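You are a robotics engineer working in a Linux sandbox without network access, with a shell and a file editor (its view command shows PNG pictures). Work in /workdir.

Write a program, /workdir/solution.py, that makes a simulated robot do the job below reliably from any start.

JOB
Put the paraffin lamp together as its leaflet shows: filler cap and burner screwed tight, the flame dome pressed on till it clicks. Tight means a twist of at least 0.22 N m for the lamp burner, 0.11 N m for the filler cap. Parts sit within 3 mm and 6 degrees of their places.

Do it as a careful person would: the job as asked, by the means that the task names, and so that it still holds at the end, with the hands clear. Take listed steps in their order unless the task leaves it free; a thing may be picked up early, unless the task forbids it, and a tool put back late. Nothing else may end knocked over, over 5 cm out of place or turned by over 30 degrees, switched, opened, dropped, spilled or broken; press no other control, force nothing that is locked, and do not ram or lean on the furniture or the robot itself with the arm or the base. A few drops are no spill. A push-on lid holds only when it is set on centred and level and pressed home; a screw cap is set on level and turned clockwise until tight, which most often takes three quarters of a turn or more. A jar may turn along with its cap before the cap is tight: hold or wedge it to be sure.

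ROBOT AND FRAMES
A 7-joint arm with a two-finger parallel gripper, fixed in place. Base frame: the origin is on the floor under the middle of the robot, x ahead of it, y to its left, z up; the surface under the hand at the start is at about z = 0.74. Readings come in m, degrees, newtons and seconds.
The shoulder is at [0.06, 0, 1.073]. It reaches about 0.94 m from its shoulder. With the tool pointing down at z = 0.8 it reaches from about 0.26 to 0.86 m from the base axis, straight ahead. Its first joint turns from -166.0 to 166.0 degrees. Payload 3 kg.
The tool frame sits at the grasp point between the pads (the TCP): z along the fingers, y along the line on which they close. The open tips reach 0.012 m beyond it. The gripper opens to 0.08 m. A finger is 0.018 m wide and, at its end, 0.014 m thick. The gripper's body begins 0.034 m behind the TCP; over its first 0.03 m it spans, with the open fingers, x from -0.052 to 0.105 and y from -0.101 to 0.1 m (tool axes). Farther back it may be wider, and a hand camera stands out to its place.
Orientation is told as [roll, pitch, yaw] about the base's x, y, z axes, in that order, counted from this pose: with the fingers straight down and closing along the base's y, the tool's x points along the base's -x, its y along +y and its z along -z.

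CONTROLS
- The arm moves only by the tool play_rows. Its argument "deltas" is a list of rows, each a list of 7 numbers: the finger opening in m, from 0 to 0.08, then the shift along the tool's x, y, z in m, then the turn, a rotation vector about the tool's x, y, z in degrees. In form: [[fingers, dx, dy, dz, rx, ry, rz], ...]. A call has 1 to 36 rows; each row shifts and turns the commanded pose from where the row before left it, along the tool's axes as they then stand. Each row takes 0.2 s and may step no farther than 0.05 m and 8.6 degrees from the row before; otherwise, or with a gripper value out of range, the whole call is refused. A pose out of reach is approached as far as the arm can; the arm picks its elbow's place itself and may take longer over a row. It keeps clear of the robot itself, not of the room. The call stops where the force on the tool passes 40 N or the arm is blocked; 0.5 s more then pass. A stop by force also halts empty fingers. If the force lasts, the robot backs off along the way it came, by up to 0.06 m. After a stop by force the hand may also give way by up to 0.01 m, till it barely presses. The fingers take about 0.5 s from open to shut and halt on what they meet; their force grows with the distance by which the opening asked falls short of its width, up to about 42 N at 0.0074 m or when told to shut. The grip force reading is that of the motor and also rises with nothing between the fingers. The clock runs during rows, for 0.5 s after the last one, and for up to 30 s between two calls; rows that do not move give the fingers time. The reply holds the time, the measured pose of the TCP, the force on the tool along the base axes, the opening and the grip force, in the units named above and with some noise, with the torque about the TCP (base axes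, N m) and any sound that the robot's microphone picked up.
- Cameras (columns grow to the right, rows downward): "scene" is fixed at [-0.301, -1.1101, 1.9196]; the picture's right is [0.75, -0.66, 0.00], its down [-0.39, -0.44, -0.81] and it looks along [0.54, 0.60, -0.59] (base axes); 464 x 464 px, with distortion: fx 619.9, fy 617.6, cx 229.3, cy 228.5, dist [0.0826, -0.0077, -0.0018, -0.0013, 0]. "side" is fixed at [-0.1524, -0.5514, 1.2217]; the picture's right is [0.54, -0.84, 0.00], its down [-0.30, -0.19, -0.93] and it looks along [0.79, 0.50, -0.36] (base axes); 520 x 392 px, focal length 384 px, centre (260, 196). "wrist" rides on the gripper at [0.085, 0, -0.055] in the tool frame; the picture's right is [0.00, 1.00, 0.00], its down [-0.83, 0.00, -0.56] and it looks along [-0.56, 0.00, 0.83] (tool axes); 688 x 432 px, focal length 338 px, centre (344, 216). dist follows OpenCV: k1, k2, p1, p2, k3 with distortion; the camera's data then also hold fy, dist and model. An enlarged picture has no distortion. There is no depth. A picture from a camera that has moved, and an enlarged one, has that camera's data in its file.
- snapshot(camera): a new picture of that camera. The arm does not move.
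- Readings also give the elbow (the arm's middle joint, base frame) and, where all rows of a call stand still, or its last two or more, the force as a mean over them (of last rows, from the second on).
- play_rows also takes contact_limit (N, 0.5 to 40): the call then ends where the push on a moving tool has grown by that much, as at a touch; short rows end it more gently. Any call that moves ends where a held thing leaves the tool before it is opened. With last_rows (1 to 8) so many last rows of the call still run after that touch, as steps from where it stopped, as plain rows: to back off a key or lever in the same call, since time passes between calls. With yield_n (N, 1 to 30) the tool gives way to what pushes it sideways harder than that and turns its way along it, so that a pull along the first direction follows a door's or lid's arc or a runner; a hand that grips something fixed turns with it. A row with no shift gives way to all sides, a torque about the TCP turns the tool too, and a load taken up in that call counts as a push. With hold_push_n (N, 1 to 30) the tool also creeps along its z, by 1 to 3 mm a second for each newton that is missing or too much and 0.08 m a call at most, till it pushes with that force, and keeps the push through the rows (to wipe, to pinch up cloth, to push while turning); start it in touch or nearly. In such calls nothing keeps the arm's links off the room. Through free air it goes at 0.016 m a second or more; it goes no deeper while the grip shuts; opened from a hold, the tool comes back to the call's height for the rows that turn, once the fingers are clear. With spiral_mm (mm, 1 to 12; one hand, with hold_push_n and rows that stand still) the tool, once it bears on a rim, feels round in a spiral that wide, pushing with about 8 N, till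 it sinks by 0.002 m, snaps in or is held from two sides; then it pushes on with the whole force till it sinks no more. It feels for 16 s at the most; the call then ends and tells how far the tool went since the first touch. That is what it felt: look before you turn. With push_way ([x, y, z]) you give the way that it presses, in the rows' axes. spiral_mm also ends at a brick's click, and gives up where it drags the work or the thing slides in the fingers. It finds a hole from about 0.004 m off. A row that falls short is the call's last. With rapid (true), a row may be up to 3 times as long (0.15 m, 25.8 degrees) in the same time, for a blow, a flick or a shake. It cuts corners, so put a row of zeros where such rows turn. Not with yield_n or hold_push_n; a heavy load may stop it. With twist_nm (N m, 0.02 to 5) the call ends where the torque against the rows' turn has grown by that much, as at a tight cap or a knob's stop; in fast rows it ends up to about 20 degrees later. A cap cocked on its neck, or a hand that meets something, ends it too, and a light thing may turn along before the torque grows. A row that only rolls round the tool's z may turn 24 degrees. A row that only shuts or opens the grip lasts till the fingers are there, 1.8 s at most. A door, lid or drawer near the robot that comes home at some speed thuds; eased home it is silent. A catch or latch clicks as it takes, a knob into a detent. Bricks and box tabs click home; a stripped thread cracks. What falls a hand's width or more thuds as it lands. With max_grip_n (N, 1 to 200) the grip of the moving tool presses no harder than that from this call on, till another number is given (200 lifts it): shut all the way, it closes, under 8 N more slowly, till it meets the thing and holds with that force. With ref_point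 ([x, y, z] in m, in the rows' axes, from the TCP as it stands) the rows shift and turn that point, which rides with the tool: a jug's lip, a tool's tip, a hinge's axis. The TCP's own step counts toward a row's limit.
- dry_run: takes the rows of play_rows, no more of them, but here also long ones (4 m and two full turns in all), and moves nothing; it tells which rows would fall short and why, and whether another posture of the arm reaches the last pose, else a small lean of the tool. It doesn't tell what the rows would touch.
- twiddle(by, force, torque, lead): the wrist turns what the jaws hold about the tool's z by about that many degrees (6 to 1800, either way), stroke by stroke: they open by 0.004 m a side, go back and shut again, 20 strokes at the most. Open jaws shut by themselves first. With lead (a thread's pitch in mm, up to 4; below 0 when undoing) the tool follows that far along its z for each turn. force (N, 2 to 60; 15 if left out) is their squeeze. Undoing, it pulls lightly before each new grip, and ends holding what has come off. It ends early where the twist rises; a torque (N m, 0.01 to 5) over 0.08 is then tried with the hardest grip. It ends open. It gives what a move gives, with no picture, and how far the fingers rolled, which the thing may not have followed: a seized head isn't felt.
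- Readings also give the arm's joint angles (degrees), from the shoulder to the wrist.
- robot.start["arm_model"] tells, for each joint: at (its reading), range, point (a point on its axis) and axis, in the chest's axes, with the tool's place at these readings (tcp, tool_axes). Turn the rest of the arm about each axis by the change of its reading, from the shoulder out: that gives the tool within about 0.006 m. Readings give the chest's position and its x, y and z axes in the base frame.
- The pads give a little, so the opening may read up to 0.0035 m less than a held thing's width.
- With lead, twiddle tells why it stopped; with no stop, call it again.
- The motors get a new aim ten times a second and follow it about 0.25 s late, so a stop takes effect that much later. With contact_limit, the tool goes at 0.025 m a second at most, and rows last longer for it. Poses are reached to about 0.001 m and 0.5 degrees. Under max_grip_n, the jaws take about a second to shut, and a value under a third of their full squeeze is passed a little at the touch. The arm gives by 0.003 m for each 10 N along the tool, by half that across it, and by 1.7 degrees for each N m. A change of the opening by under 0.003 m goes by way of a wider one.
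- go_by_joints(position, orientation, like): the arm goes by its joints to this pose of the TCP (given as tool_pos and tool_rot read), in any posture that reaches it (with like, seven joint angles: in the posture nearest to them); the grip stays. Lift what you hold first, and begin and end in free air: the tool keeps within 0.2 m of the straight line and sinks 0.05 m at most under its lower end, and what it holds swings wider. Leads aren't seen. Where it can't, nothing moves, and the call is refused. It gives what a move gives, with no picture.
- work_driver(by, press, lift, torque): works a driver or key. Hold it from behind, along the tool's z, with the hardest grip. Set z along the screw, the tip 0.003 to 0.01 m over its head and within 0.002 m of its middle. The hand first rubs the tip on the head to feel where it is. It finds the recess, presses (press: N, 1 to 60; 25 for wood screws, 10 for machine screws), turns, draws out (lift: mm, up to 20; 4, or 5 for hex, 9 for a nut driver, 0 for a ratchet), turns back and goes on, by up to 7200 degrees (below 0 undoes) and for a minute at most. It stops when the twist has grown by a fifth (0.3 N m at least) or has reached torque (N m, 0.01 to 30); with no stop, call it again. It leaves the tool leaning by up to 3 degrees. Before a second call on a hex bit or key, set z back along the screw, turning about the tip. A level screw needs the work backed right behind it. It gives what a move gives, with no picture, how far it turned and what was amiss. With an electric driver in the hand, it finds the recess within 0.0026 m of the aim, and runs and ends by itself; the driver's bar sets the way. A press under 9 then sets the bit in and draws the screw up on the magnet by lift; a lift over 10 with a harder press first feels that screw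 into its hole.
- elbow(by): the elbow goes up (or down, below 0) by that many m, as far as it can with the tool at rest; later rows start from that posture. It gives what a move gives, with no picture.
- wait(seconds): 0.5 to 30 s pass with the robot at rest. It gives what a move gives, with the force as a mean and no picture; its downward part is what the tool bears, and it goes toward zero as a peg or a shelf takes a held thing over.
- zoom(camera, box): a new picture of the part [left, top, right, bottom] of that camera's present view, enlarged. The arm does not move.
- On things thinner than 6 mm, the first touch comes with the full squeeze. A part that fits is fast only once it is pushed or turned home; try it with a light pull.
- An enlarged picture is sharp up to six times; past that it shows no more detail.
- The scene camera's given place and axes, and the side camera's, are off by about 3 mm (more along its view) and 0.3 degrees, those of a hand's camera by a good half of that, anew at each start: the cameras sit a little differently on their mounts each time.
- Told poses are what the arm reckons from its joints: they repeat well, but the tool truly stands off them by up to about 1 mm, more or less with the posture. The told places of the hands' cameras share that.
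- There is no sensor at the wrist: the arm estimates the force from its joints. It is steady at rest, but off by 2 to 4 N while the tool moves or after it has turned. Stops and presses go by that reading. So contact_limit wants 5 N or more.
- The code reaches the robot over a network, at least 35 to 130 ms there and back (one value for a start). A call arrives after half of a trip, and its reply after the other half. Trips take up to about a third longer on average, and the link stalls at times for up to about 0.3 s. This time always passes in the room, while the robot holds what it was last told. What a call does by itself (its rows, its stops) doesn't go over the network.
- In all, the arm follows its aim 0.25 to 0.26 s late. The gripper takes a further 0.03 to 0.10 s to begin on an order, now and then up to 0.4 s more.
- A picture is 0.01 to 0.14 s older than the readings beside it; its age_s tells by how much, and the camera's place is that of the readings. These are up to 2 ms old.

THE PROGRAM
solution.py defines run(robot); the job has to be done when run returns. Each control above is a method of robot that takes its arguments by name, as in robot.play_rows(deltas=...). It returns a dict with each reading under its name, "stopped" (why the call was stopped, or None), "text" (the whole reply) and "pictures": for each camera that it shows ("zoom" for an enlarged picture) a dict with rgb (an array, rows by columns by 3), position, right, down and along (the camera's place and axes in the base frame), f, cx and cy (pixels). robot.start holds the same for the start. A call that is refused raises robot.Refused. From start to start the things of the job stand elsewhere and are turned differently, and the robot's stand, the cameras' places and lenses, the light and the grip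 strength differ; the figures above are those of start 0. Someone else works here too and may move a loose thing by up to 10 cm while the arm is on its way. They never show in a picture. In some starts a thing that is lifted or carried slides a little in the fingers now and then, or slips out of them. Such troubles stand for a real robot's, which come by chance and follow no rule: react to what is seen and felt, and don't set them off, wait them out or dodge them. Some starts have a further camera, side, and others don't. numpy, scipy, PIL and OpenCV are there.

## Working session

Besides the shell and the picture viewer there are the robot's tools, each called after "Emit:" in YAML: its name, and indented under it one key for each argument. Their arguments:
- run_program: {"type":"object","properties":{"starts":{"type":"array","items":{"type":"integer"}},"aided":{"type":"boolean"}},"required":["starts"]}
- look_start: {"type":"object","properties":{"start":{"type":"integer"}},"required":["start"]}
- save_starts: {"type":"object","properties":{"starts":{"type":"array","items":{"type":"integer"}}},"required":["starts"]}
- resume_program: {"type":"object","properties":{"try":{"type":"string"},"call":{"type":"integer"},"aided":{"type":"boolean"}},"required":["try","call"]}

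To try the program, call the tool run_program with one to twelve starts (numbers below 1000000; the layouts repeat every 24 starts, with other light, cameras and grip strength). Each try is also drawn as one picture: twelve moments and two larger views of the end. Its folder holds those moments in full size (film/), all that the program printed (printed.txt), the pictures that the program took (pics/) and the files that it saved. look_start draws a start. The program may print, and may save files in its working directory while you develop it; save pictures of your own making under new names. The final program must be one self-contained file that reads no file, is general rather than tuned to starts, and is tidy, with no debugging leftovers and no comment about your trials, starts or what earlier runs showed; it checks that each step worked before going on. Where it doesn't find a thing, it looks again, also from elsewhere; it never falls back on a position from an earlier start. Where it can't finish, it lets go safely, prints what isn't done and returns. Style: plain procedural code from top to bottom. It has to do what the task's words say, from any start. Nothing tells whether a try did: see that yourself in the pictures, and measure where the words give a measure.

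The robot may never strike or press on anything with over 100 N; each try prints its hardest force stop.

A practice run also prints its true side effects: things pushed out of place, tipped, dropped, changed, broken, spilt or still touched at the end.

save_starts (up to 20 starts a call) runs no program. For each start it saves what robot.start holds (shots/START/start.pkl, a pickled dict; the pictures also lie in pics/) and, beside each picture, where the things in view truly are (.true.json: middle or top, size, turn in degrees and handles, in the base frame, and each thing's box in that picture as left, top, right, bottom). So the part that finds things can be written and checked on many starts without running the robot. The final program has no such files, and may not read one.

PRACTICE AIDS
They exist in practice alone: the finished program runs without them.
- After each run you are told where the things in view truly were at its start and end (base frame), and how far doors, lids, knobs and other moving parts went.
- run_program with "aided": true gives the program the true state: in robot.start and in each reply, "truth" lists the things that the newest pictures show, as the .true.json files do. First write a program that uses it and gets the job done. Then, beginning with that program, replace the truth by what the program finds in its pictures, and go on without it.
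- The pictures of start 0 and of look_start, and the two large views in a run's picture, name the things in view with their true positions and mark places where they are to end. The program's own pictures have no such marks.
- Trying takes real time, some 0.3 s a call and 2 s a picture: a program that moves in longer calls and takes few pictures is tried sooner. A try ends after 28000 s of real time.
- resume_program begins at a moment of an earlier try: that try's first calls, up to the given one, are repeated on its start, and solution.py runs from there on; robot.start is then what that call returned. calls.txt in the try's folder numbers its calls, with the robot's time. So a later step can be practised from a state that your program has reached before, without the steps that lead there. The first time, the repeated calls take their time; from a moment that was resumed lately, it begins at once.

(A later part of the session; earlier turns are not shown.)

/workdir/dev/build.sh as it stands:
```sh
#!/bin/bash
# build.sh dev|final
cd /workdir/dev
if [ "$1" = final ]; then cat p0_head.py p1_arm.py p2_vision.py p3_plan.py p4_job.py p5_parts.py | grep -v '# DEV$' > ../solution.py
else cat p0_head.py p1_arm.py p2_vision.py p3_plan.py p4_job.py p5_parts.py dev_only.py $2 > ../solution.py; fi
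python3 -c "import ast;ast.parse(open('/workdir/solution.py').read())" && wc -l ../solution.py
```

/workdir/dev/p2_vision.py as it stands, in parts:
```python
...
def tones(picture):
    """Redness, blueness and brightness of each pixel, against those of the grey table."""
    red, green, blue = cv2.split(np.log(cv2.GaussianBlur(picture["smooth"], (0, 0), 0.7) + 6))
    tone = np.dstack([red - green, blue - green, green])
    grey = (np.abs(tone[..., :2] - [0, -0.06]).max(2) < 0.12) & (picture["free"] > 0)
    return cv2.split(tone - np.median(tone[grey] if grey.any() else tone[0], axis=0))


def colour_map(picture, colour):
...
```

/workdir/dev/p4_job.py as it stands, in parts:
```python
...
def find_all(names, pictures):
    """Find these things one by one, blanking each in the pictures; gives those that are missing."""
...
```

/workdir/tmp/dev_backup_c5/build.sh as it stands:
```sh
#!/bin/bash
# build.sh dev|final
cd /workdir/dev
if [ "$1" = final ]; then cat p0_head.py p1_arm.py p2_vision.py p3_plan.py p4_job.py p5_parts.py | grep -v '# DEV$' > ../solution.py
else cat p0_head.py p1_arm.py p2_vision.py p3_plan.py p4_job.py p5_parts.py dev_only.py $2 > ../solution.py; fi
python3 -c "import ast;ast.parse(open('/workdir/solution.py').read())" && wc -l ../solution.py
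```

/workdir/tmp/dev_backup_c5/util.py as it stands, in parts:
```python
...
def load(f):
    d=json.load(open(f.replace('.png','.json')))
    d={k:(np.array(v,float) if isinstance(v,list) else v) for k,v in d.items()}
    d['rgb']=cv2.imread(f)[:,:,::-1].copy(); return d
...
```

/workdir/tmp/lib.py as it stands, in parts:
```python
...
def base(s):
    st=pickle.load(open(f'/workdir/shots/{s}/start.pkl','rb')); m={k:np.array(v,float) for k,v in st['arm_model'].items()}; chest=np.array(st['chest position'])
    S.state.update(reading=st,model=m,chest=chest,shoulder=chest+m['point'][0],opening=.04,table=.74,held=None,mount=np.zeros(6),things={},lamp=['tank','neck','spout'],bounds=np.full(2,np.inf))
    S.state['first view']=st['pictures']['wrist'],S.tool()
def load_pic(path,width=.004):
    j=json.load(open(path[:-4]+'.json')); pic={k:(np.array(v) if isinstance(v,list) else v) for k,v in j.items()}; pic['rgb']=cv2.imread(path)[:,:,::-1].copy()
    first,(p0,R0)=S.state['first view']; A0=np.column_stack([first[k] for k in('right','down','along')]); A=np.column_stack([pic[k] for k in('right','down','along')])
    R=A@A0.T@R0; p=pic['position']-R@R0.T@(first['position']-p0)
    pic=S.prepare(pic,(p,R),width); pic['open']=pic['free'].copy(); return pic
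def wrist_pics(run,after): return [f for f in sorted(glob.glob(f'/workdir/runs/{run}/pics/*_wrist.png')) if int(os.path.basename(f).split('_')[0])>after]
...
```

```bash
cd /workdir; cat tmp/t_plan.py; cat tmp/t_reach.py; cat tmp/lib.py; ls shots runs | head -80
```

```text
import pickle,sys,time
def note(*a,**k): pass
src=''.join(open(f'/workdir/dev/{f}.py').read() for f in('p0_head','p1_arm','p2_vision','p3_plan','p4_job','p5_parts')); exec(src)
N={'tank':'lamp tank','shade':'lamp shade','ring':'shade ring','burner':'lamp burner','dome':'flame dome','wick':'wick tube','cap':'filler cap','chimney':'lamp chimney','holder':'wooden wick holder'}
LF={0:(.934,-.388,-104),1:(.994,-.352,-88),2:(.9,-.337,-91),3:(.902,-.456,-80),4:(.934,-.504,-90),5:(.953,-.129,-87),6:(1.062,-.18,-92),7:(.994,-.36,-88),8:(.764,-.346,-71),9:(1.038,-.364,-82),10:(.946,-.368,-90),11:(1.046,-.388,-94)}
def setup(s):
    st=pickle.load(open(f'/workdir/shots/{s}/start.pkl','rb')); T,_=pickle.load(open(f'/workdir/runs/011_start{s}/survey.pkl','rb'))
    m={k:np.array(v,float) for k,v in st['arm_model'].items()}; chest=np.array(st['chest position'])
    th={n:(np.array([*T[l]['centre'][:2],.74+(.044 if n=='burner' else 0)]),turn(np.radians(T[l]['yaw']*(n=='holder'))*UP)) for n,l in N.items()}
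    th['leaflet']=np.array([*LF[s][:2],.74]),turn(np.radians(LF[s][2])*UP); th['neck']=th['tank']
    th['spout']=th['tank'][0]+turn(np.radians(T['lamp tank']['yaw'])*UP)@[.055,0,0],np.eye(3)
    state.update(reading=st,model=m,chest=chest,shoulder=chest+m['point'][0],opening=.04,table=.74,things=th,lamp=['tank','neck','spout'],held=None,bounds=np.max([t[0][:2] for t in th.values()],0)+.16)
if __name__=='__main__':
  for s in map(int,sys.argv[1:]):
    setup(s); t0=time.time(); out=f'{s}: '
    for name,step in STEPS.items():
        state['opening']=step['width']/1000+.018
        ignore = [name, "holder"] if name == "burner" else [name]
        rise = PROFILES[name][:, 1].max() - step["tips"] / 1000 + 0.045
        out+='\n  '+name[:4]
        for lean in (62, 70) if name == "shade" else (0, 15, 25, 35, 45, 55, -15):
            a=plan_grip(name, place(name), lean, rise, ignore)[0]; b=plan_grip(name, seat(name, "rest"), lean, lift_over(name), state["lamp"] + [name])[0]
            out+=f' {lean}:{a:.1f}/{b:.1f}'
            if min(a,b)>1.25: break
        state['things'][name]=seat(name,'home'),np.eye(3); state['lamp'].append(name)
    print(out.replace('\n  ',' |'),round(time.time()-t0))
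from t_plan import *
def open_round(name,width=None): state['opening']=STEPS[name]['width']/1000+.016
import t_plan; t_plan.open_round=open_round
setup(0)
for r in np.arange(.83,.9,.01): print(round(r,2),[bool(solve([r,0,z],tool_axes(180))[1][0]) for z in(.825,.85,.89,.93)],end='; ')
print()
for s in range(12):
    setup(s); out=[]
    for n in STEPS: del state['things'][n]
    for yaw in range(0,360,45):
        state['things']['spout']=place('tank')+turn(np.radians(yaw+bearing(place('tank')))*UP)@[.055,0,0],np.eye(3)
        state['things']['cap']=seat('cap','rest'),np.eye(3); state['lamp']=['tank','neck','spout','cap']
        out.append(int(free_roll('cap')[0]))
    print(s,np.hypot(*place('tank')[:2]).round(3),state['shoulder'].round(3),out)
import sys,os,pickle,glob,time,json,numpy as np,cv2
os.chdir('/workdir/tmp'); sys.path.insert(0,'/workdir')
import solution as S
np.set_printoptions(suppress=True,precision=2)
st0=pickle.load(open('/workdir/shots/0/start.pkl','rb'))
def base(s):
    st=pickle.load(open(f'/workdir/shots/{s}/start.pkl','rb')); m={k:np.array(v,float) for k,v in st['arm_model'].items()}; chest=np.array(st['chest position'])
    S.state.update(reading=st,model=m,chest=chest,shoulder=chest+m['point'][0],opening=.04,table=.74,held=None,mount=np.zeros(6),things={},lamp=['tank','neck','spout'],bounds=np.full(2,np.inf))
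    S.state['first view']=st['pictures']['wrist'],S.tool()
def load_pic(path,width=.004):
    j=json.load(open(path[:-4]+'.json')); pic={k:(np.array(v) if isinstance(v,list) else v) for k,v in j.items()}; pic['rgb']=cv2.imread(path)[:,:,::-1].copy()
    first,(p0,R0)=S.state['first view']; A0=np.column_stack([first[k] for k in('right','down','along')]); A=np.column_stack([pic[k] for k in('right','down','along')])
    R=A@A0.T@R0; p=pic['position']-R@R0.T@(first['position']-p0)
    pic=S.prepare(pic,(p,R),width); pic['open']=pic['free'].copy(); return pic
def wrist_pics(run,after): return [f for f in sorted(glob.glob(f'/workdir/runs/{run}/pics/*_wrist.png')) if int(os.path.basename(f).split('_')[0])>after]
def from_fit(f):
    p,w,things,mount,tag,names,grip,T=pickle.load(open(f'/workdir/runs/{f}.pkl','rb')); S.state.update(things=dict(things),mount=mount,grip=grip,table=things['neck'][0][2]); S.TRUTH.update(T); return S.prepare(p,p['hand'],w)
runs:
002_start0
003_start3
004_start5
005_start5
006_start5
007_start5
008_start5
009_start5
010_start5
011_start0
011_start1
011_start10
011_start11
011_start2
011_start3
011_start4
011_start5
011_start6
011_start7
011_start8
011_start9
012_start5
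013_start5
014_start5
015_start5
016_start0
016_start5
017_start5
018_start5
019_start5
020_start0
021_start0
022_start5
023_start5
024_start5
025_start5
026_start5
027_start4
027_start6
028_start6
029_start6
030_start6
031_start1
031_start2
031_start3
031_start6
032_start1
033_start1
034_start1
035_start1
036_start1
037_start10
037_start11
037_start7
037_start8
037_start9
038_start10
039_start0
039_start10
039_start4
039_start5
039_start6
039_start9
040_start0

shots:
0
1
10
11
2
3
4
5
6
7
8
9
```

```bash
cd /workdir/tmp; time python3 t_reach.py; cd ..; dev/build.sh final; python3 -m pyflakes solution.py 2>&1 | head
```

```text
0.83 [True, True, True, True]; 0.84 [True, True, True, True]; 0.85 [True, True, True, True]; 0.86 [True, True, True, True]; 0.87 [False, False, False, False]; 0.88 [False, False, False, False]; 0.89 [False, False, False, False]; 0.9 [False, False, False, False]; 
0 0.84 [0.06  0.    1.073] [0, 0, 240, 240, 240, 240, 240, 0]
1 0.677 [ 0.06  -0.     1.073] [240, 240, 240, 240, 240, 240, 240, 240]
2 0.666 [0.06  0.    1.073] [240, 240, 240, 240, 240, 240, 240, 240]
3 0.632 [0.06  0.    1.073] [240, 240, 240, 240, 240, 240, 240, 240]
4 0.779 [0.06  0.    1.073] [240, 240, 240, 240, 240, 240, 240, 240]
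5 0.674 [0.06  0.    1.073] [240, 240, 240, 240, 240, 240, 240, 240]
6 0.622 [0.06  0.    1.073] [240, 240, 240, 240, 240, 240, 240, 240]
7 0.541 [ 0.06  -0.     1.073] [240, 240, 240, 240, 240, 240, 240, 240]
8 0.572 [ 0.06  -0.     1.073] [240, 240, 240, 240, 240, 240, 240, 240]
9 0.783 [0.06  0.    1.073] [240, 240, 240, 240, 240, 240, 240, 240]
10 0.693 [0.06  0.    1.073] [240, 240, 240, 240, 240, 240, 240, 240]
11 0.778 [0.06  0.    1.073] [240, 240, 240, 240, 240, 240, 240, 240]
1419 ../solution.py
python3.13: No module named pyflakes
real	0m44.265s
user	0m44.069s
sys	0m0.334s
```

Emit:
run_program:
  starts: [25,26,27]

```text
start 25: the program ran to its end; ended at 719 s after 478 calls; force stops 0; side effects: none; picture: runs/041_start25/film.png
truly, at the start (base frame, m): lamp tank middle [0.662, -0.142, 0.78], turned 179.0 degrees; wick tube middle [0.773, -0.265, 0.78], turned 79.0 degrees; shade ring middle [0.653, 0.029, 0.746], turned -22.0 degrees; lamp chimney middle [0.761, -0.371, 0.807], turned 81.0 degrees; lamp shade middle [0.693, 0.232, 0.782], turned 28.0 degrees; filler cap middle [0.8, -0.041, 0.749], turned 67.0 degrees; lamp burner middle [0.627, -0.38, 0.799], turned -75.0 degrees; flame dome middle [0.832, -0.148, 0.757], turned 115.0 degrees
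truly, at the end (base frame, m): lamp tank middle [0.66, -0.142, 0.78], turned 175.0 degrees; wick tube middle [0.66, -0.142, 0.809], turned 85.0 degrees; shade ring middle [0.661, -0.142, 0.833], turned -32.0 degrees; lamp chimney middle [0.66, -0.143, 0.894], turned 101.0 degrees; lamp shade middle [0.661, -0.142, 0.871], turned -2.0 degrees; filler cap middle [0.605, -0.137, 0.816], turned 53.0 degrees; lamp burner middle [0.66, -0.142, 0.826], turned -74.0 degrees; flame dome middle [0.66, -0.142, 0.844], turned 114.0 degrees
The lamp is put together.

start 26: the program ran to its end; ended at 994 s after 366 calls; force stops 0; side effects: none; picture: runs/041_start26/film.png
truly, at the start (base frame, m): lamp tank middle [0.665, -0.044, 0.78], turned 171.0 degrees; wick tube middle [0.639, -0.205, 0.78], turned -66.0 degrees; shade ring middle [0.583, 0.127, 0.746], turned 177.0 degrees; lamp chimney middle [0.459, -0.056, 0.807], turned -110.0 degrees; lamp shade middle [0.707, 0.416, 0.782], turned -122.0 degrees; filler cap middle [0.656, -0.279, 0.749], turned -97.0 degrees; lamp burner middle [0.532, -0.329, 0.799], turned -86.0 degrees; flame dome middle [0.313, -0.269, 0.757], turned 51.0 degrees; wooden wick holder middle [0.529, -0.289, 0.768], turned -86.0 degrees
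truly, at the end (base frame, m): lamp tank middle [0.665, -0.044, 0.78], turned 171.0 degrees; wick tube middle [0.639, -0.205, 0.78], turned -66.0 degrees; shade ring middle [0.583, 0.127, 0.746], turned 177.0 degrees; lamp chimney middle [0.459, -0.056, 0.807], turned -110.0 degrees; lamp shade middle [0.707, 0.416, 0.782], turned -122.0 degrees; filler cap middle [0.656, -0.279, 0.749], turned -97.0 degrees; lamp burner middle [0.532, -0.329, 0.799], turned -86.0 degrees; flame dome middle [0.313, -0.269, 0.757], turned 51.0 degrees
cap: not found: leaflet, holder
cap: not found: leaflet, holder
cap: not found: leaflet, holder
cap: not found: leaflet, holder, chimney
cap: not found: leaflet, holder, chimney
cap: not found: leaflet, holder, chimney
Not done: cap, wick, burner, dome, ring, chimney, shade

start 27: the program ran to its end; ended at 619 s after 423 calls; force stops 0; side effects: none; picture: runs/041_start27/film.png
truly, at the start (base frame, m): lamp tank middle [0.617, -0.136, 0.78], turned -116.0 degrees; wick tube middle [0.683, -0.286, 0.78], turned -81.0 degrees; shade ring middle [0.566, 0.099, 0.746], turned 23.0 degrees; lamp chimney middle [0.729, 0.031, 0.807], turned 46.0 degrees; lamp shade middle [0.697, 0.3, 0.782], turned 133.0 degrees; filler cap middle [0.708, -0.389, 0.749], turned 177.0 degrees; lamp burner middle [0.497, -0.415, 0.799], turned -55.0 degrees; flame dome middle [0.794, -0.059, 0.757], turned 122.0 degrees; wooden wick holder middle [0.473, -0.382, 0.768], turned -55.0 degrees
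truly, at the end (base frame, m): lamp tank middle [0.615, -0.136, 0.78], turned -117.0 degrees; wick tube middle [0.616, -0.136, 0.809], turned -74.0 degrees; shade ring middle [0.616, -0.136, 0.833], turned -7.0 degrees; lamp chimney middle [0.615, -0.136, 0.894], turned 26.0 degrees; lamp shade middle [0.616, -0.136, 0.871], turned 92.0 degrees; filler cap middle [0.591, -0.185, 0.816], turned -145.0 degrees; lamp burner middle [0.615, -0.136, 0.826], turned -39.0 degrees; flame dome middle [0.615, -0.136, 0.844], turned 112.0 degrees
The lamp is put together.
```

```bash
cd /workdir; ls runs/041_start26 runs/041_start26/pics | head -40; cat mont.py
```

```text
runs/041_start26:
calls.txt
film
film.png
pics
printed.txt
solution.py

runs/041_start26/pics:
000_scene.json
000_scene.png
000_side.json
000_side.png
000_wrist.json
000_wrist.png
005_wrist.json
005_wrist.png
007_wrist.json
007_wrist.png
009_wrist.json
009_wrist.png
012_wrist.json
012_wrist.png
014_wrist.json
014_wrist.png
019_wrist.json
019_wrist.png
021_wrist.json
021_wrist.png
024_wrist.json
024_wrist.png
029_wrist.json
029_wrist.png
032_wrist.json
032_wrist.png
034_wrist.json
034_wrist.png
036_wrist.json
036_wrist.png
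039_wrist.json
import sys, cv2, numpy as np
def mont(files, cols, out, w=None):
    ims=[cv2.imread(f) for f in files]
    ims=[i for i in ims if i is not None]
    if w: ims=[cv2.resize(i,(w,int(i.shape[0]*w/i.shape[1])),interpolation=cv2.INTER_AREA if w<i.shape[1] else cv2.INTER_CUBIC) for i in ims]
    H=max(i.shape[0] for i in ims); W=max(i.shape[1] for i in ims)
    rows=(len(ims)+cols-1)//cols
    M=np.zeros((rows*H,cols*W,3),np.uint8)
    for k,i in enumerate(ims):
        r,c=divmod(k,cols); M[r*H:r*H+i.shape[0],c*W:c*W+i.shape[1]]=i
    cv2.imwrite(out,M)
if __name__=='__main__':
    out=sys.argv[1]; cols=int(sys.argv[2]); w=int(sys.argv[3])
    mont(sys.argv[4:],cols,out,w or None)
```

View /workdir/runs/041_start26/film.png

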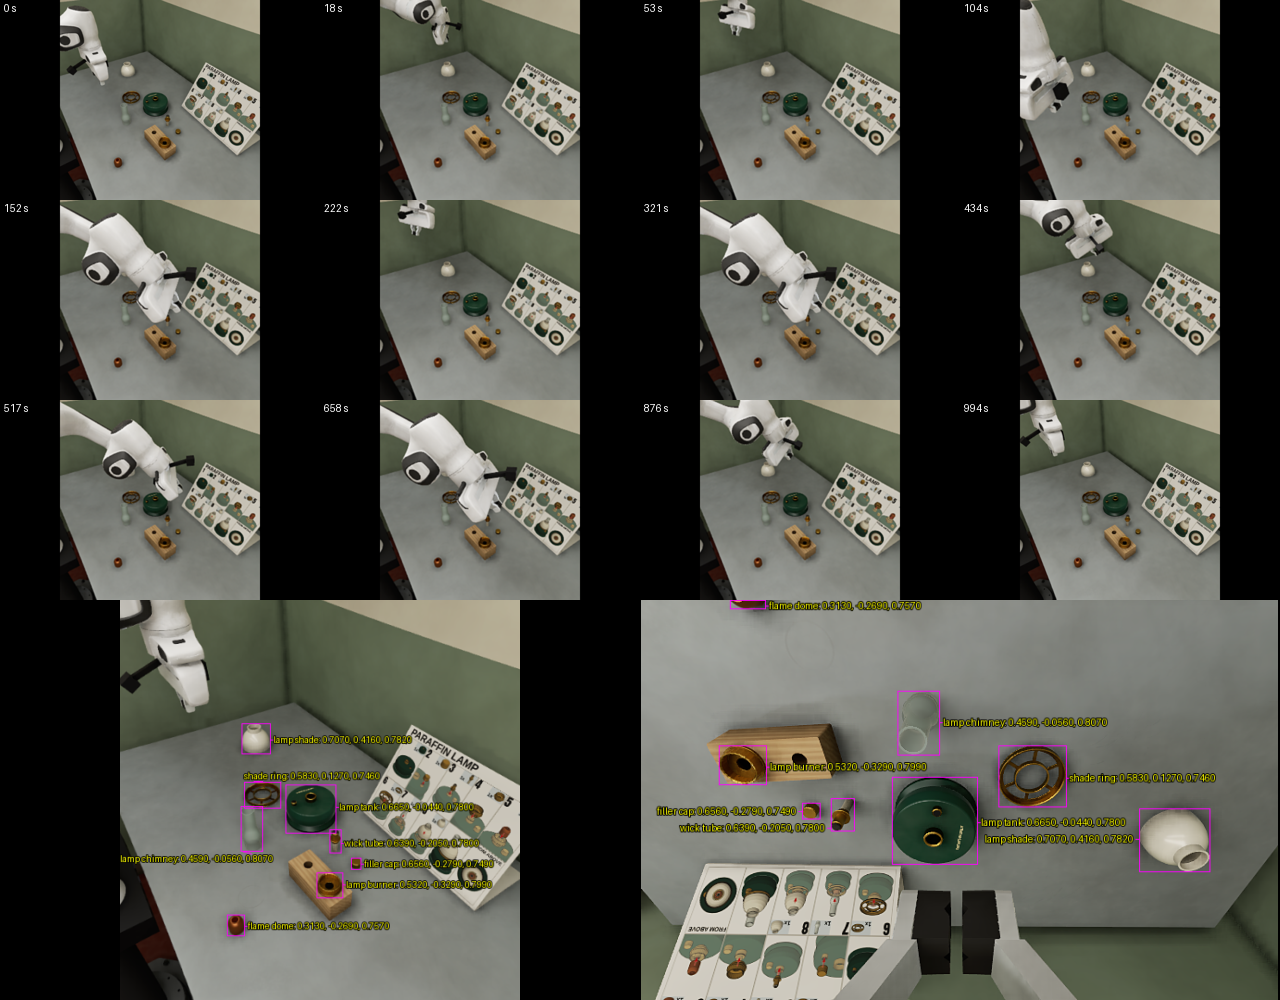

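```bash
cd /workdir; dev/build.sh dev; cd tmp; cat t_survey.py | head -40; cat > t_26.py <<'E'
from lib import *
base(2)
run='041_start26'
j=json.load(open(f'/workdir/runs/{run}/pics/000_wrist.json')); print(j)
fs=wrist_pics(run,0)[:8]
pics=[load_pic(f) for f in fs]
rows=[]
for p in pics:
    r,b,g=S.tones(p)
    rows.append(np.hstack([p['rgb'][:,:,::-1]]+[cv2.cvtColor((S.colour_map(p,c)*255).astype(np.uint8),cv2.COLOR_GRAY2BGR) for c in('paper','wood','glass')]))
cv2.imwrite('o.png',cv2.resize(np.vstack(rows),None,fx=.45,fy=.45,interpolation=cv2.INTER_AREA))
S.note=lambda *a,**k: print(*a)
print(S.find_all([*S.PRISMS,*S.LOOKS],pics))
E
python3 t_26.py
```

```text
1504 ../solution.py
import pickle,sys,time
src=''.join(open(f'/workdir/dev/{f}.py').read() for f in('p0_head','p1_arm','p2_vision')); exec(src)
N={'tank':'lamp tank','shade':'lamp shade','ring':'shade ring','burner':'lamp burner','dome':'flame dome','wick':'wick tube','cap':'filler cap','chimney':'lamp chimney','leaflet':'lamp leaflet','holder':'wooden wick holder'}
for s in map(int,sys.argv[1:]):
    T,log=pickle.load(open(f'/workdir/runs/011_start{s}/survey.pkl','rb')); t0=time.time()
    state.update(mount=np.zeros(6),things={})
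    pics=[prepare(*l) for l in log]
    for p in pics: p['open']=p['free'].copy()
    out=f'{s}: '
    for n in('leaflet','holder'):
        sc=find_prism(n,pics); p,R=state['things'][n]; yaw=np.degrees(np.arctan2(R[1,0],R[0,0]))
        out+=f"{n} {sc:.2f} "+(f"{((p[:2]-T[N[n]]['centre'][:2])*1000).round()} {(yaw-T[N[n]]['yaw']+90)%180-90:.0f} " if N[n] in T else f'{p[:2].round(3)} {yaw:.0f} ')
        if n=='leaflet':
            for p in pics: cover(p,p['open'],hull_points(n),2)
    print(out); out='   '
    for n in LOOKS:
        pr=find_round(n,pics); q=refine([n],pics,np.eye(6)[:2]*.005)
        e=np.linalg.norm(state['things'][n][0][:2]-T[N[n]]['centre'][:2])*1000
        alt=[x for x in pr if np.linalg.norm(x[3][0]-pr[0][3][0])>.015]
        out+=f"{n[:4]} {e:.0f} ({pr[0][1]:.2f},{pr[0][2]:.2f},{q:.2f}|{alt[0][1]:.2f},{alt[0][2]:.2f}) "
        if n!='chimney':
            for p in pics: cover(p,p['open'],hull_points(n),1)
    print(out,round(time.time()-t0,1))
{'position': [0.2903, -0.0202, 1.1171], 'right': [0.0013, 1.0, -0.0014], 'down': [0.8276, -0.0003, 0.5613], 'along': [0.5613, -0.0019, -0.8276], 'f': 337.7, 'cx': 344.0, 'cy': 216.0, 'age_s': 0.052}
prism leaflet [ 0.66 -0.24  0.74] -162 0.03889185
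prism holder [ 0.54 -0.28  0.74] 96 0.12156226
found tank 0.7086539873119486 0.36517206  4 [0. 0. 1.]Traceback (most recent call last):
  File "/workdir/tmp/t_26.py", line 13, in <module>
    print(S.find_all([*S.PRISMS,*S.LOOKS],pics))
          ~~~~~~~~~~^^^^^^^^^^^^^^^^^^^^^^^^^^^
  File "/workdir/solution.py", line 744, in find_all
    rests = RESTS[name] if name in state["dropped"] else [IN_HOLDER] * (name == "burner")
                                   ~~~~~^^^^^^^^^^^
KeyError: 'dropped'
```

View /workdir/tmp/o.png

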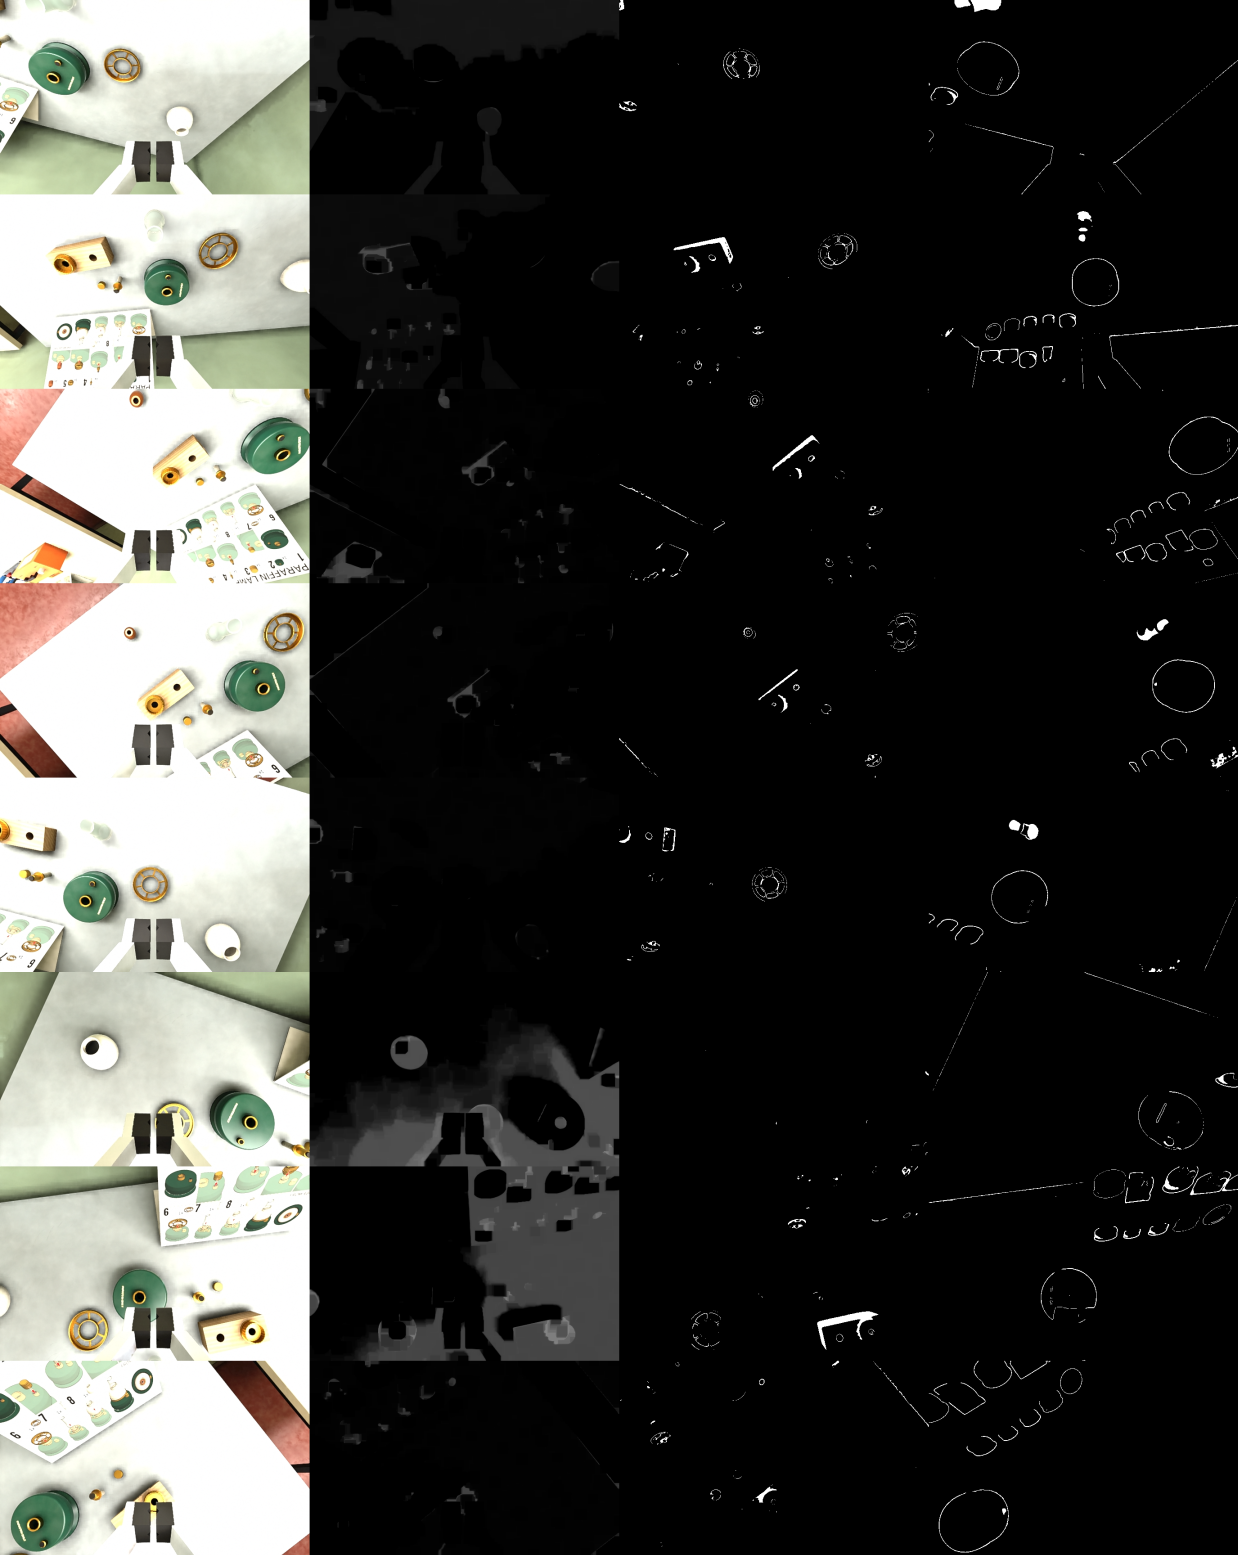

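Emit:
save_starts:
  starts: [24,25,26,27,28,29,30,31,32,33,34,35,48,49,50,51,52,53,54,55]

```text
shots/24: start.pkl, pics/000_scene.true.json, pics/000_wrist.true.json, pics/000_side.true.json
shots/25: start.pkl, pics/000_scene.true.json, pics/000_wrist.true.json, pics/000_side.true.json
shots/26: start.pkl, pics/000_scene.true.json, pics/000_wrist.true.json, pics/000_side.true.json
shots/27: start.pkl, pics/000_scene.true.json, pics/000_wrist.true.json, pics/000_side.true.json
shots/28: start.pkl, pics/000_scene.true.json, pics/000_wrist.true.json, pics/000_side.true.json
shots/29: start.pkl, pics/000_scene.true.json, pics/000_wrist.true.json, pics/000_side.true.json
shots/30: start.pkl, pics/000_scene.true.json, pics/000_wrist.true.json, pics/000_side.true.json
shots/31: start.pkl, pics/000_scene.true.json, pics/000_wrist.true.json, pics/000_side.true.json
shots/32: start.pkl, pics/000_scene.true.json, pics/000_wrist.true.json, pics/000_side.true.json
shots/33: start.pkl, pics/000_scene.true.json, pics/000_wrist.true.json, pics/000_side.true.json
shots/34: start.pkl, pics/000_scene.true.json, pics/000_wrist.true.json, pics/000_side.true.json
shots/35: start.pkl, pics/000_scene.true.json, pics/000_wrist.true.json, pics/000_side.true.json
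shots/48: start.pkl, pics/000_scene.true.json, pics/000_wrist.true.json, pics/000_side.true.json
shots/49: start.pkl, pics/000_scene.true.json, pics/000_wrist.true.json, pics/000_side.true.json
shots/50: start.pkl, pics/000_scene.true.json, pics/000_wrist.true.json, pics/000_side.true.json
shots/51: start.pkl, pics/000_scene.true.json, pics/000_wrist.true.json, pics/000_side.true.json
shots/52: start.pkl, pics/000_scene.true.json, pics/000_wrist.true.json, pics/000_side.true.json
shots/53: start.pkl, pics/000_scene.true.json, pics/000_wrist.true.json, pics/000_side.true.json
shots/54: start.pkl, pics/000_scene.true.json, pics/000_wrist.true.json, pics/000_side.true.json
shots/55: start.pkl, pics/000_scene.true.json, pics/000_wrist.true.json, pics/000_side.true.json
```

Emit:
save_starts:
  starts: [56,57,58,59,72,73,74,75,76,77,78,79,80,81,82,83,96,97,98,99]

```text
shots/56: start.pkl, pics/000_scene.true.json, pics/000_wrist.true.json, pics/000_side.true.json
shots/57: start.pkl, pics/000_scene.true.json, pics/000_wrist.true.json, pics/000_side.true.json
shots/58: start.pkl, pics/000_scene.true.json, pics/000_wrist.true.json, pics/000_side.true.json
shots/59: start.pkl, pics/000_scene.true.json, pics/000_wrist.true.json, pics/000_side.true.json
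shots/72: start.pkl, pics/000_scene.true.json, pics/000_wrist.true.json, pics/000_side.true.json
shots/73: start.pkl, pics/000_scene.true.json, pics/000_wrist.true.json, pics/000_side.true.json
shots/74: start.pkl, pics/000_scene.true.json, pics/000_wrist.true.json, pics/000_side.true.json
shots/75: start.pkl, pics/000_scene.true.json, pics/000_wrist.true.json, pics/000_side.true.json
shots/76: start.pkl, pics/000_scene.true.json, pics/000_wrist.true.json, pics/000_side.true.json
shots/77: start.pkl, pics/000_scene.true.json, pics/000_wrist.true.json, pics/000_side.true.json
shots/78: start.pkl, pics/000_scene.true.json, pics/000_wrist.true.json, pics/000_side.true.json
shots/79: start.pkl, pics/000_scene.true.json, pics/000_wrist.true.json, pics/000_side.true.json
shots/80: start.pkl, pics/000_scene.true.json, pics/000_wrist.true.json, pics/000_side.true.json
shots/81: start.pkl, pics/000_scene.true.json, pics/000_wrist.true.json, pics/000_side.true.json
shots/82: start.pkl, pics/000_scene.true.json, pics/000_wrist.true.json, pics/000_side.true.json
shots/83: start.pkl, pics/000_scene.true.json, pics/000_wrist.true.json, pics/000_side.true.json
shots/96: start.pkl, pics/000_scene.true.json, pics/000_wrist.true.json, pics/000_side.true.json
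shots/97: start.pkl, pics/000_scene.true.json, pics/000_wrist.true.json, pics/000_side.true.json
shots/98: start.pkl, pics/000_scene.true.json, pics/000_wrist.true.json, pics/000_side.true.json
shots/99: start.pkl, pics/000_scene.true.json, pics/000_wrist.true.json, pics/000_side.true.json
```

Emit:
save_starts:
  starts: [100,101,102,103,104,105,106,107,120,121,122,123,124,125,126,127,128,129,130,131]

```text
shots/100: start.pkl, pics/000_scene.true.json, pics/000_wrist.true.json, pics/000_side.true.json
shots/101: start.pkl, pics/000_scene.true.json, pics/000_wrist.true.json, pics/000_side.true.json
shots/102: start.pkl, pics/000_scene.true.json, pics/000_wrist.true.json, pics/000_side.true.json
shots/103: start.pkl, pics/000_scene.true.json, pics/000_wrist.true.json, pics/000_side.true.json
shots/104: start.pkl, pics/000_scene.true.json, pics/000_wrist.true.json, pics/000_side.true.json
shots/105: start.pkl, pics/000_scene.true.json, pics/000_wrist.true.json, pics/000_side.true.json
shots/106: start.pkl, pics/000_scene.true.json, pics/000_wrist.true.json, pics/000_side.true.json
shots/107: start.pkl, pics/000_scene.true.json, pics/000_wrist.true.json, pics/000_side.true.json
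shots/120: start.pkl, pics/000_scene.true.json, pics/000_wrist.true.json, pics/000_side.true.json
shots/121: start.pkl, pics/000_scene.true.json, pics/000_wrist.true.json, pics/000_side.true.json
shots/122: start.pkl, pics/000_scene.true.json, pics/000_wrist.true.json, pics/000_side.true.json
shots/123: start.pkl, pics/000_scene.true.json, pics/000_wrist.true.json, pics/000_side.true.json
shots/124: start.pkl, pics/000_scene.true.json, pics/000_wrist.true.json, pics/000_side.true.json
shots/125: start.pkl, pics/000_scene.true.json, pics/000_wrist.true.json, pics/000_side.true.json
shots/126: start.pkl, pics/000_scene.true.json, pics/000_wrist.true.json, pics/000_side.true.json
shots/127: start.pkl, pics/000_scene.true.json, pics/000_wrist.true.json, pics/000_side.true.json
shots/128: start.pkl, pics/000_scene.true.json, pics/000_wrist.true.json, pics/000_side.true.json
shots/129: start.pkl, pics/000_scene.true.json, pics/000_wrist.true.json, pics/000_side.true.json
shots/130: start.pkl, pics/000_scene.true.json, pics/000_wrist.true.json, pics/000_side.true.json
shots/131: start.pkl, pics/000_scene.true.json, pics/000_wrist.true.json, pics/000_side.true.json
```

```bash
cd /workdir; ls shots/24 shots/24/pics
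```

```text
shots/24:
pics
start.pkl

shots/24/pics:
000_scene.json
000_scene.png
000_scene.true.json
000_side.json
000_side.png
000_side.true.json
000_wrist.json
000_wrist.png
000_wrist.true.json
```

```bash
cd /workdir; cat > tmp/t_light.py <<'E'
import cv2,glob,os,numpy as np
S=sorted(int(os.path.basename(d)) for d in glob.glob('/workdir/shots/*'))
tiles=[]
for s in S:
    out=f'{s:4d} '
    ims=[]
    for c in('wrist','scene','side'):
        im=cv2.imread(f'/workdir/shots/{s}/pics/000_{c}.png'); ims.append(im)
        if im is None: continue
        out+=f"{c} med{np.median(im[...,1]):4.0f} clip{(im.min(2)>=250).mean():.2f} | "
    t=cv2.resize(ims[0],(172,108),interpolation=cv2.INTER_AREA); cv2.putText(t,str(s),(2,14),0,.5,(0,0,255),1); tiles.append((np.median(ims[0][...,1]),t,out))
tiles.sort(key=lambda t:t[0])
for t in tiles[:6]+tiles[-14:]: print(t[2])
print([int(t[0]) for t in tiles])
T=[t[1] for t in tiles]
while len(T)%8: T.append(T[0]*0)
cv2.imwrite('/workdir/tmp/o.png',np.vstack([np.hstack(T[k:k+8]) for k in range(0,len(T),8)]))
E
python3 tmp/t_light.py
```

```text
  80 wrist med  94 clip0.00 | scene med 120 clip0.00 | side med 116 clip0.00 | 
   1 wrist med 104 clip0.00 | scene med 113 clip0.00 | side med 117 clip0.00 | 
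  48 wrist med 106 clip0.00 | scene med 113 clip0.00 | side med 117 clip0.00 | 
   8 wrist med 107 clip0.00 | scene med 123 clip0.00 | side med 108 clip0.00 | 
  83 wrist med 108 clip0.00 | scene med 109 clip0.00 | side med 115 clip0.00 | 
   0 wrist med 109 clip0.00 | scene med 140 clip0.01 | side med 140 clip0.00 | 
  57 wrist med 139 clip0.00 | scene med 114 clip0.00 | side med 121 clip0.00 | 
  72 wrist med 139 clip0.00 | scene med 108 clip0.00 | side med 123 clip0.00 | 
  73 wrist med 140 clip0.00 | scene med 168 clip0.02 | side med 130 clip0.00 | 
  10 wrist med 141 clip0.00 | scene med 121 clip0.00 | side med 109 clip0.00 | 
 101 wrist med 141 clip0.00 | scene med 131 clip0.00 | side med 125 clip0.00 | 
 103 wrist med 141 clip0.00 | scene med 121 clip0.00 | side med 121 clip0.00 | 
 105 wrist med 141 clip0.00 | scene med 126 clip0.00 | side med 114 clip0.00 | 
 130 wrist med 142 clip0.00 | scene med 132 clip0.00 | side med 124 clip0.00 | 
  24 wrist med 144 clip0.00 | scene med 134 clip0.00 | side med 135 clip0.00 | 
  76 wrist med 145 clip0.00 | scene med 121 clip0.00 | side med 138 clip0.00 | 
  31 wrist med 146 clip0.00 | scene med 133 clip0.00 | side med 140 clip0.00 | 
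  59 wrist med 146 clip0.00 | scene med 126 clip0.00 | side med 120 clip0.00 | 
  98 wrist med 155 clip0.00 | scene med 126 clip0.00 | side med 126 clip0.00 | 
  26 wrist med 254 clip0.48 | scene med 123 clip0.00 | side med 119 clip0.00 | 
[94, 104, 106, 107, 108, 109, 109, 112, 112, 112, 112, 113, 113, 113, 114, 115, 116, 116, 117, 117, 117, 118, 119, 119, 119, 119, 119, 120, 120, 120, 121, 121, 121, 122, 122, 122, 122, 122, 124, 125, 125, 125, 126, 126, 127, 127, 127, 127, 127, 129, 130, 131, 133, 134, 135, 137, 138, 138, 139, 139, 140, 141, 141, 141, 141, 142, 144, 145, 146, 146, 155, 254]
```

View /workdir/tmp/o.png

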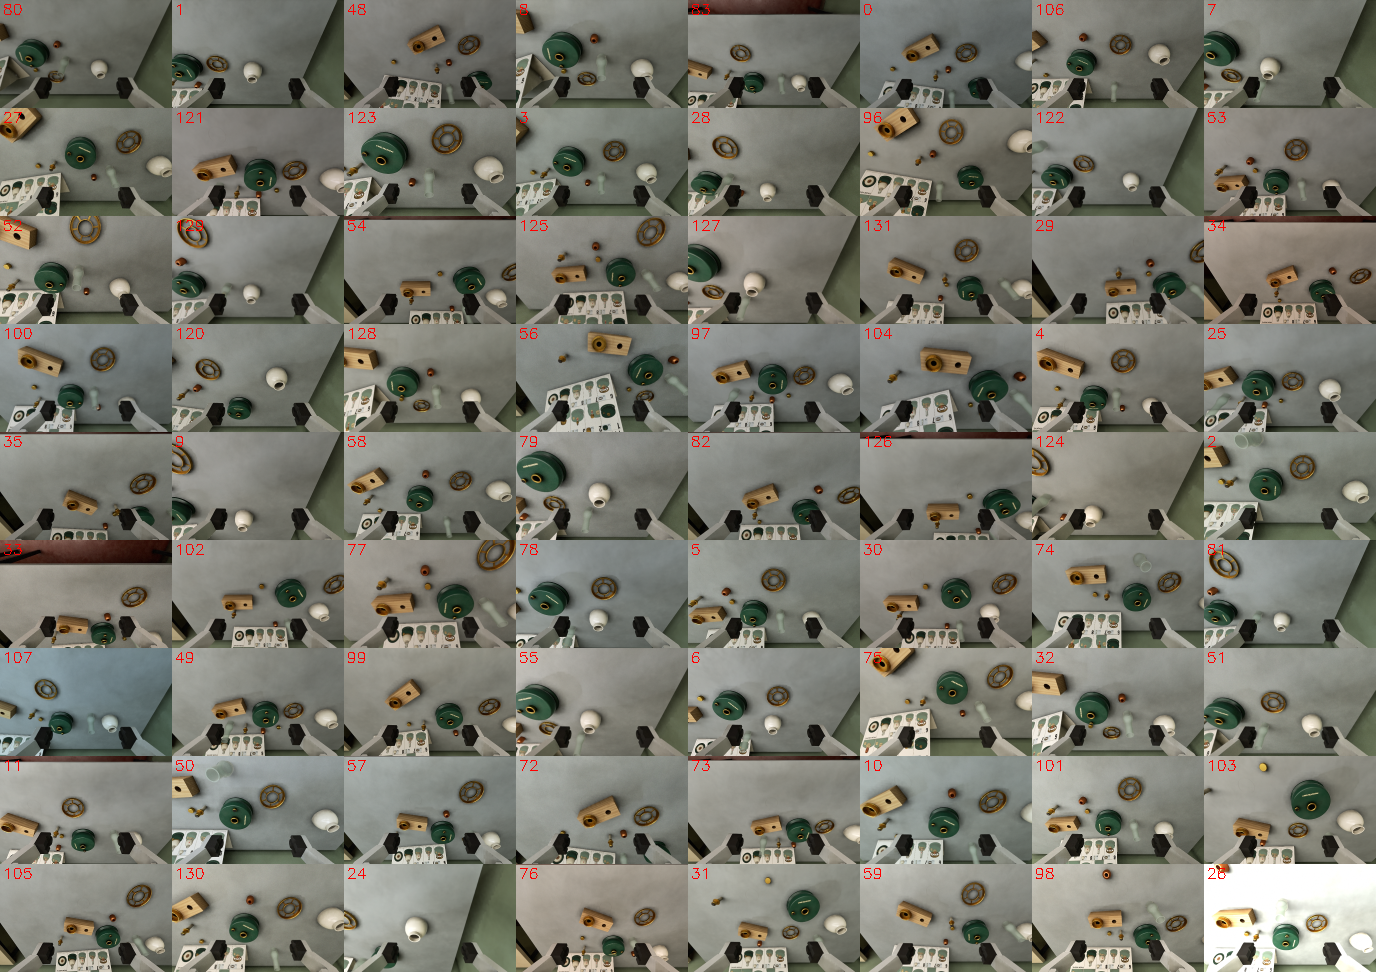

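```bash
cd /workdir; cat > tmp/t_light2.py <<'E'
import cv2,glob,os,numpy as np,pickle
S=sorted(int(os.path.basename(d)) for d in glob.glob('/workdir/shots/*'))
rows=[]
for s in S:
    r=[s]
    for c in('wrist','scene','side'):
        im=cv2.imread(f'/workdir/shots/{s}/pics/000_{c}.png')
        r.append(np.median(im[...,1]) if im is not None else -1)
    im=cv2.imread(f'/workdir/shots/{s}/pics/000_wrist.png').astype('f')
    g=cv2.GaussianBlur(im,(0,0),1.1); l=np.log(g+6)
    r+= [np.median(l[...,2]-l[...,1]),np.median(l[...,0]-l[...,1]), np.median(np.abs(im-g))*1.48, np.percentile(np.abs(cv2.Laplacian(cv2.GaussianBlur(im[...,1],(0,0),.7),-1)),99.7)]
    rows.append(r)
A=np.array(rows); np.set_printoptions(precision=3,suppress=True,linewidth=200)
for k,n in enumerate(['wrist','scene','side','red','blue','noise','sharp'],1):
    o=A[:,k].argsort(); print(n,[(int(A[i,0]),round(A[i,k],3)) for i in o[:4]],round(np.median(A[:,k]),3),[(int(A[i,0]),round(A[i,k],3)) for i in o[-4:]])
print(A[:12,[0,4,5,6,7]].T)
E
python3 tmp/t_light2.py | sed 's/np.float64//g'; python3 mont.py tmp/o.png 2 688 runs/041_start26/pics/0{07,09,21,24}_wrist.png
```

```text
wrist [(80, (94.0)), (1, (104.0)), (48, (106.0)), (8, (107.0))] 122.0 [(31, (146.0)), (59, (146.0)), (98, (155.0)), (26, (254.0))]
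scene [(58, (94.0)), (53, (103.0)), (4, (105.0)), (96, (107.0))] 119.5 [(24, (134.0)), (0, (140.0)), (77, (142.0)), (73, (168.0))]
side [(29, (102.0)), (100, (103.0)), (128, (104.0)), (56, (107.0))] 121.0 [(31, (140.0)), (0, (140.0)), (55, (140.0)), (82, (144.0))]
red [(107, (-0.14)), (100, (-0.052)), (10, (-0.052)), (50, (-0.044))] -0.007 [(127, (0.031)), (33, (0.032)), (76, (0.048)), (34, (0.08))]
blue [(96, (-0.109)), (124, (-0.108)), (34, (-0.107)), (27, (-0.106))] -0.069 [(78, (-0.031)), (0, (-0.024)), (100, (-0.02)), (107, (0.026))]
noise [(26, (0.578)), (24, (0.607)), (129, (0.642)), (126, (0.671))] 1.008 [(27, (2.023)), (33, (2.086)), (52, (2.141)), (56, (2.216))]
sharp [(80, (18.293)), (127, (23.516)), (55, (26.999)), (129, (27.244))] 43.847 [(11, (75.426)), (4, (76.691)), (101, (78.688)), (105, (79.413))]
[[ 0.     1.     2.     3.     4.     5.     6.     7.     8.     9.    10.    11.   ]
 [-0.042 -0.025 -0.03  -0.039  0.015 -0.027 -0.016 -0.014 -0.016  0.002 -0.052 -0.004]
 [-0.024 -0.07  -0.09  -0.091 -0.076 -0.063 -0.047 -0.095 -0.09  -0.066 -0.041 -0.048]
 [ 1.209  0.854  1.637  1.241  0.888  1.562  0.702  1.642  0.986  0.862  1.005  0.869]
 [32.751 43.373 49.171 53.237 76.691 63.669 59.909 34.163 41.591 46.866 38.767 75.426]]
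```

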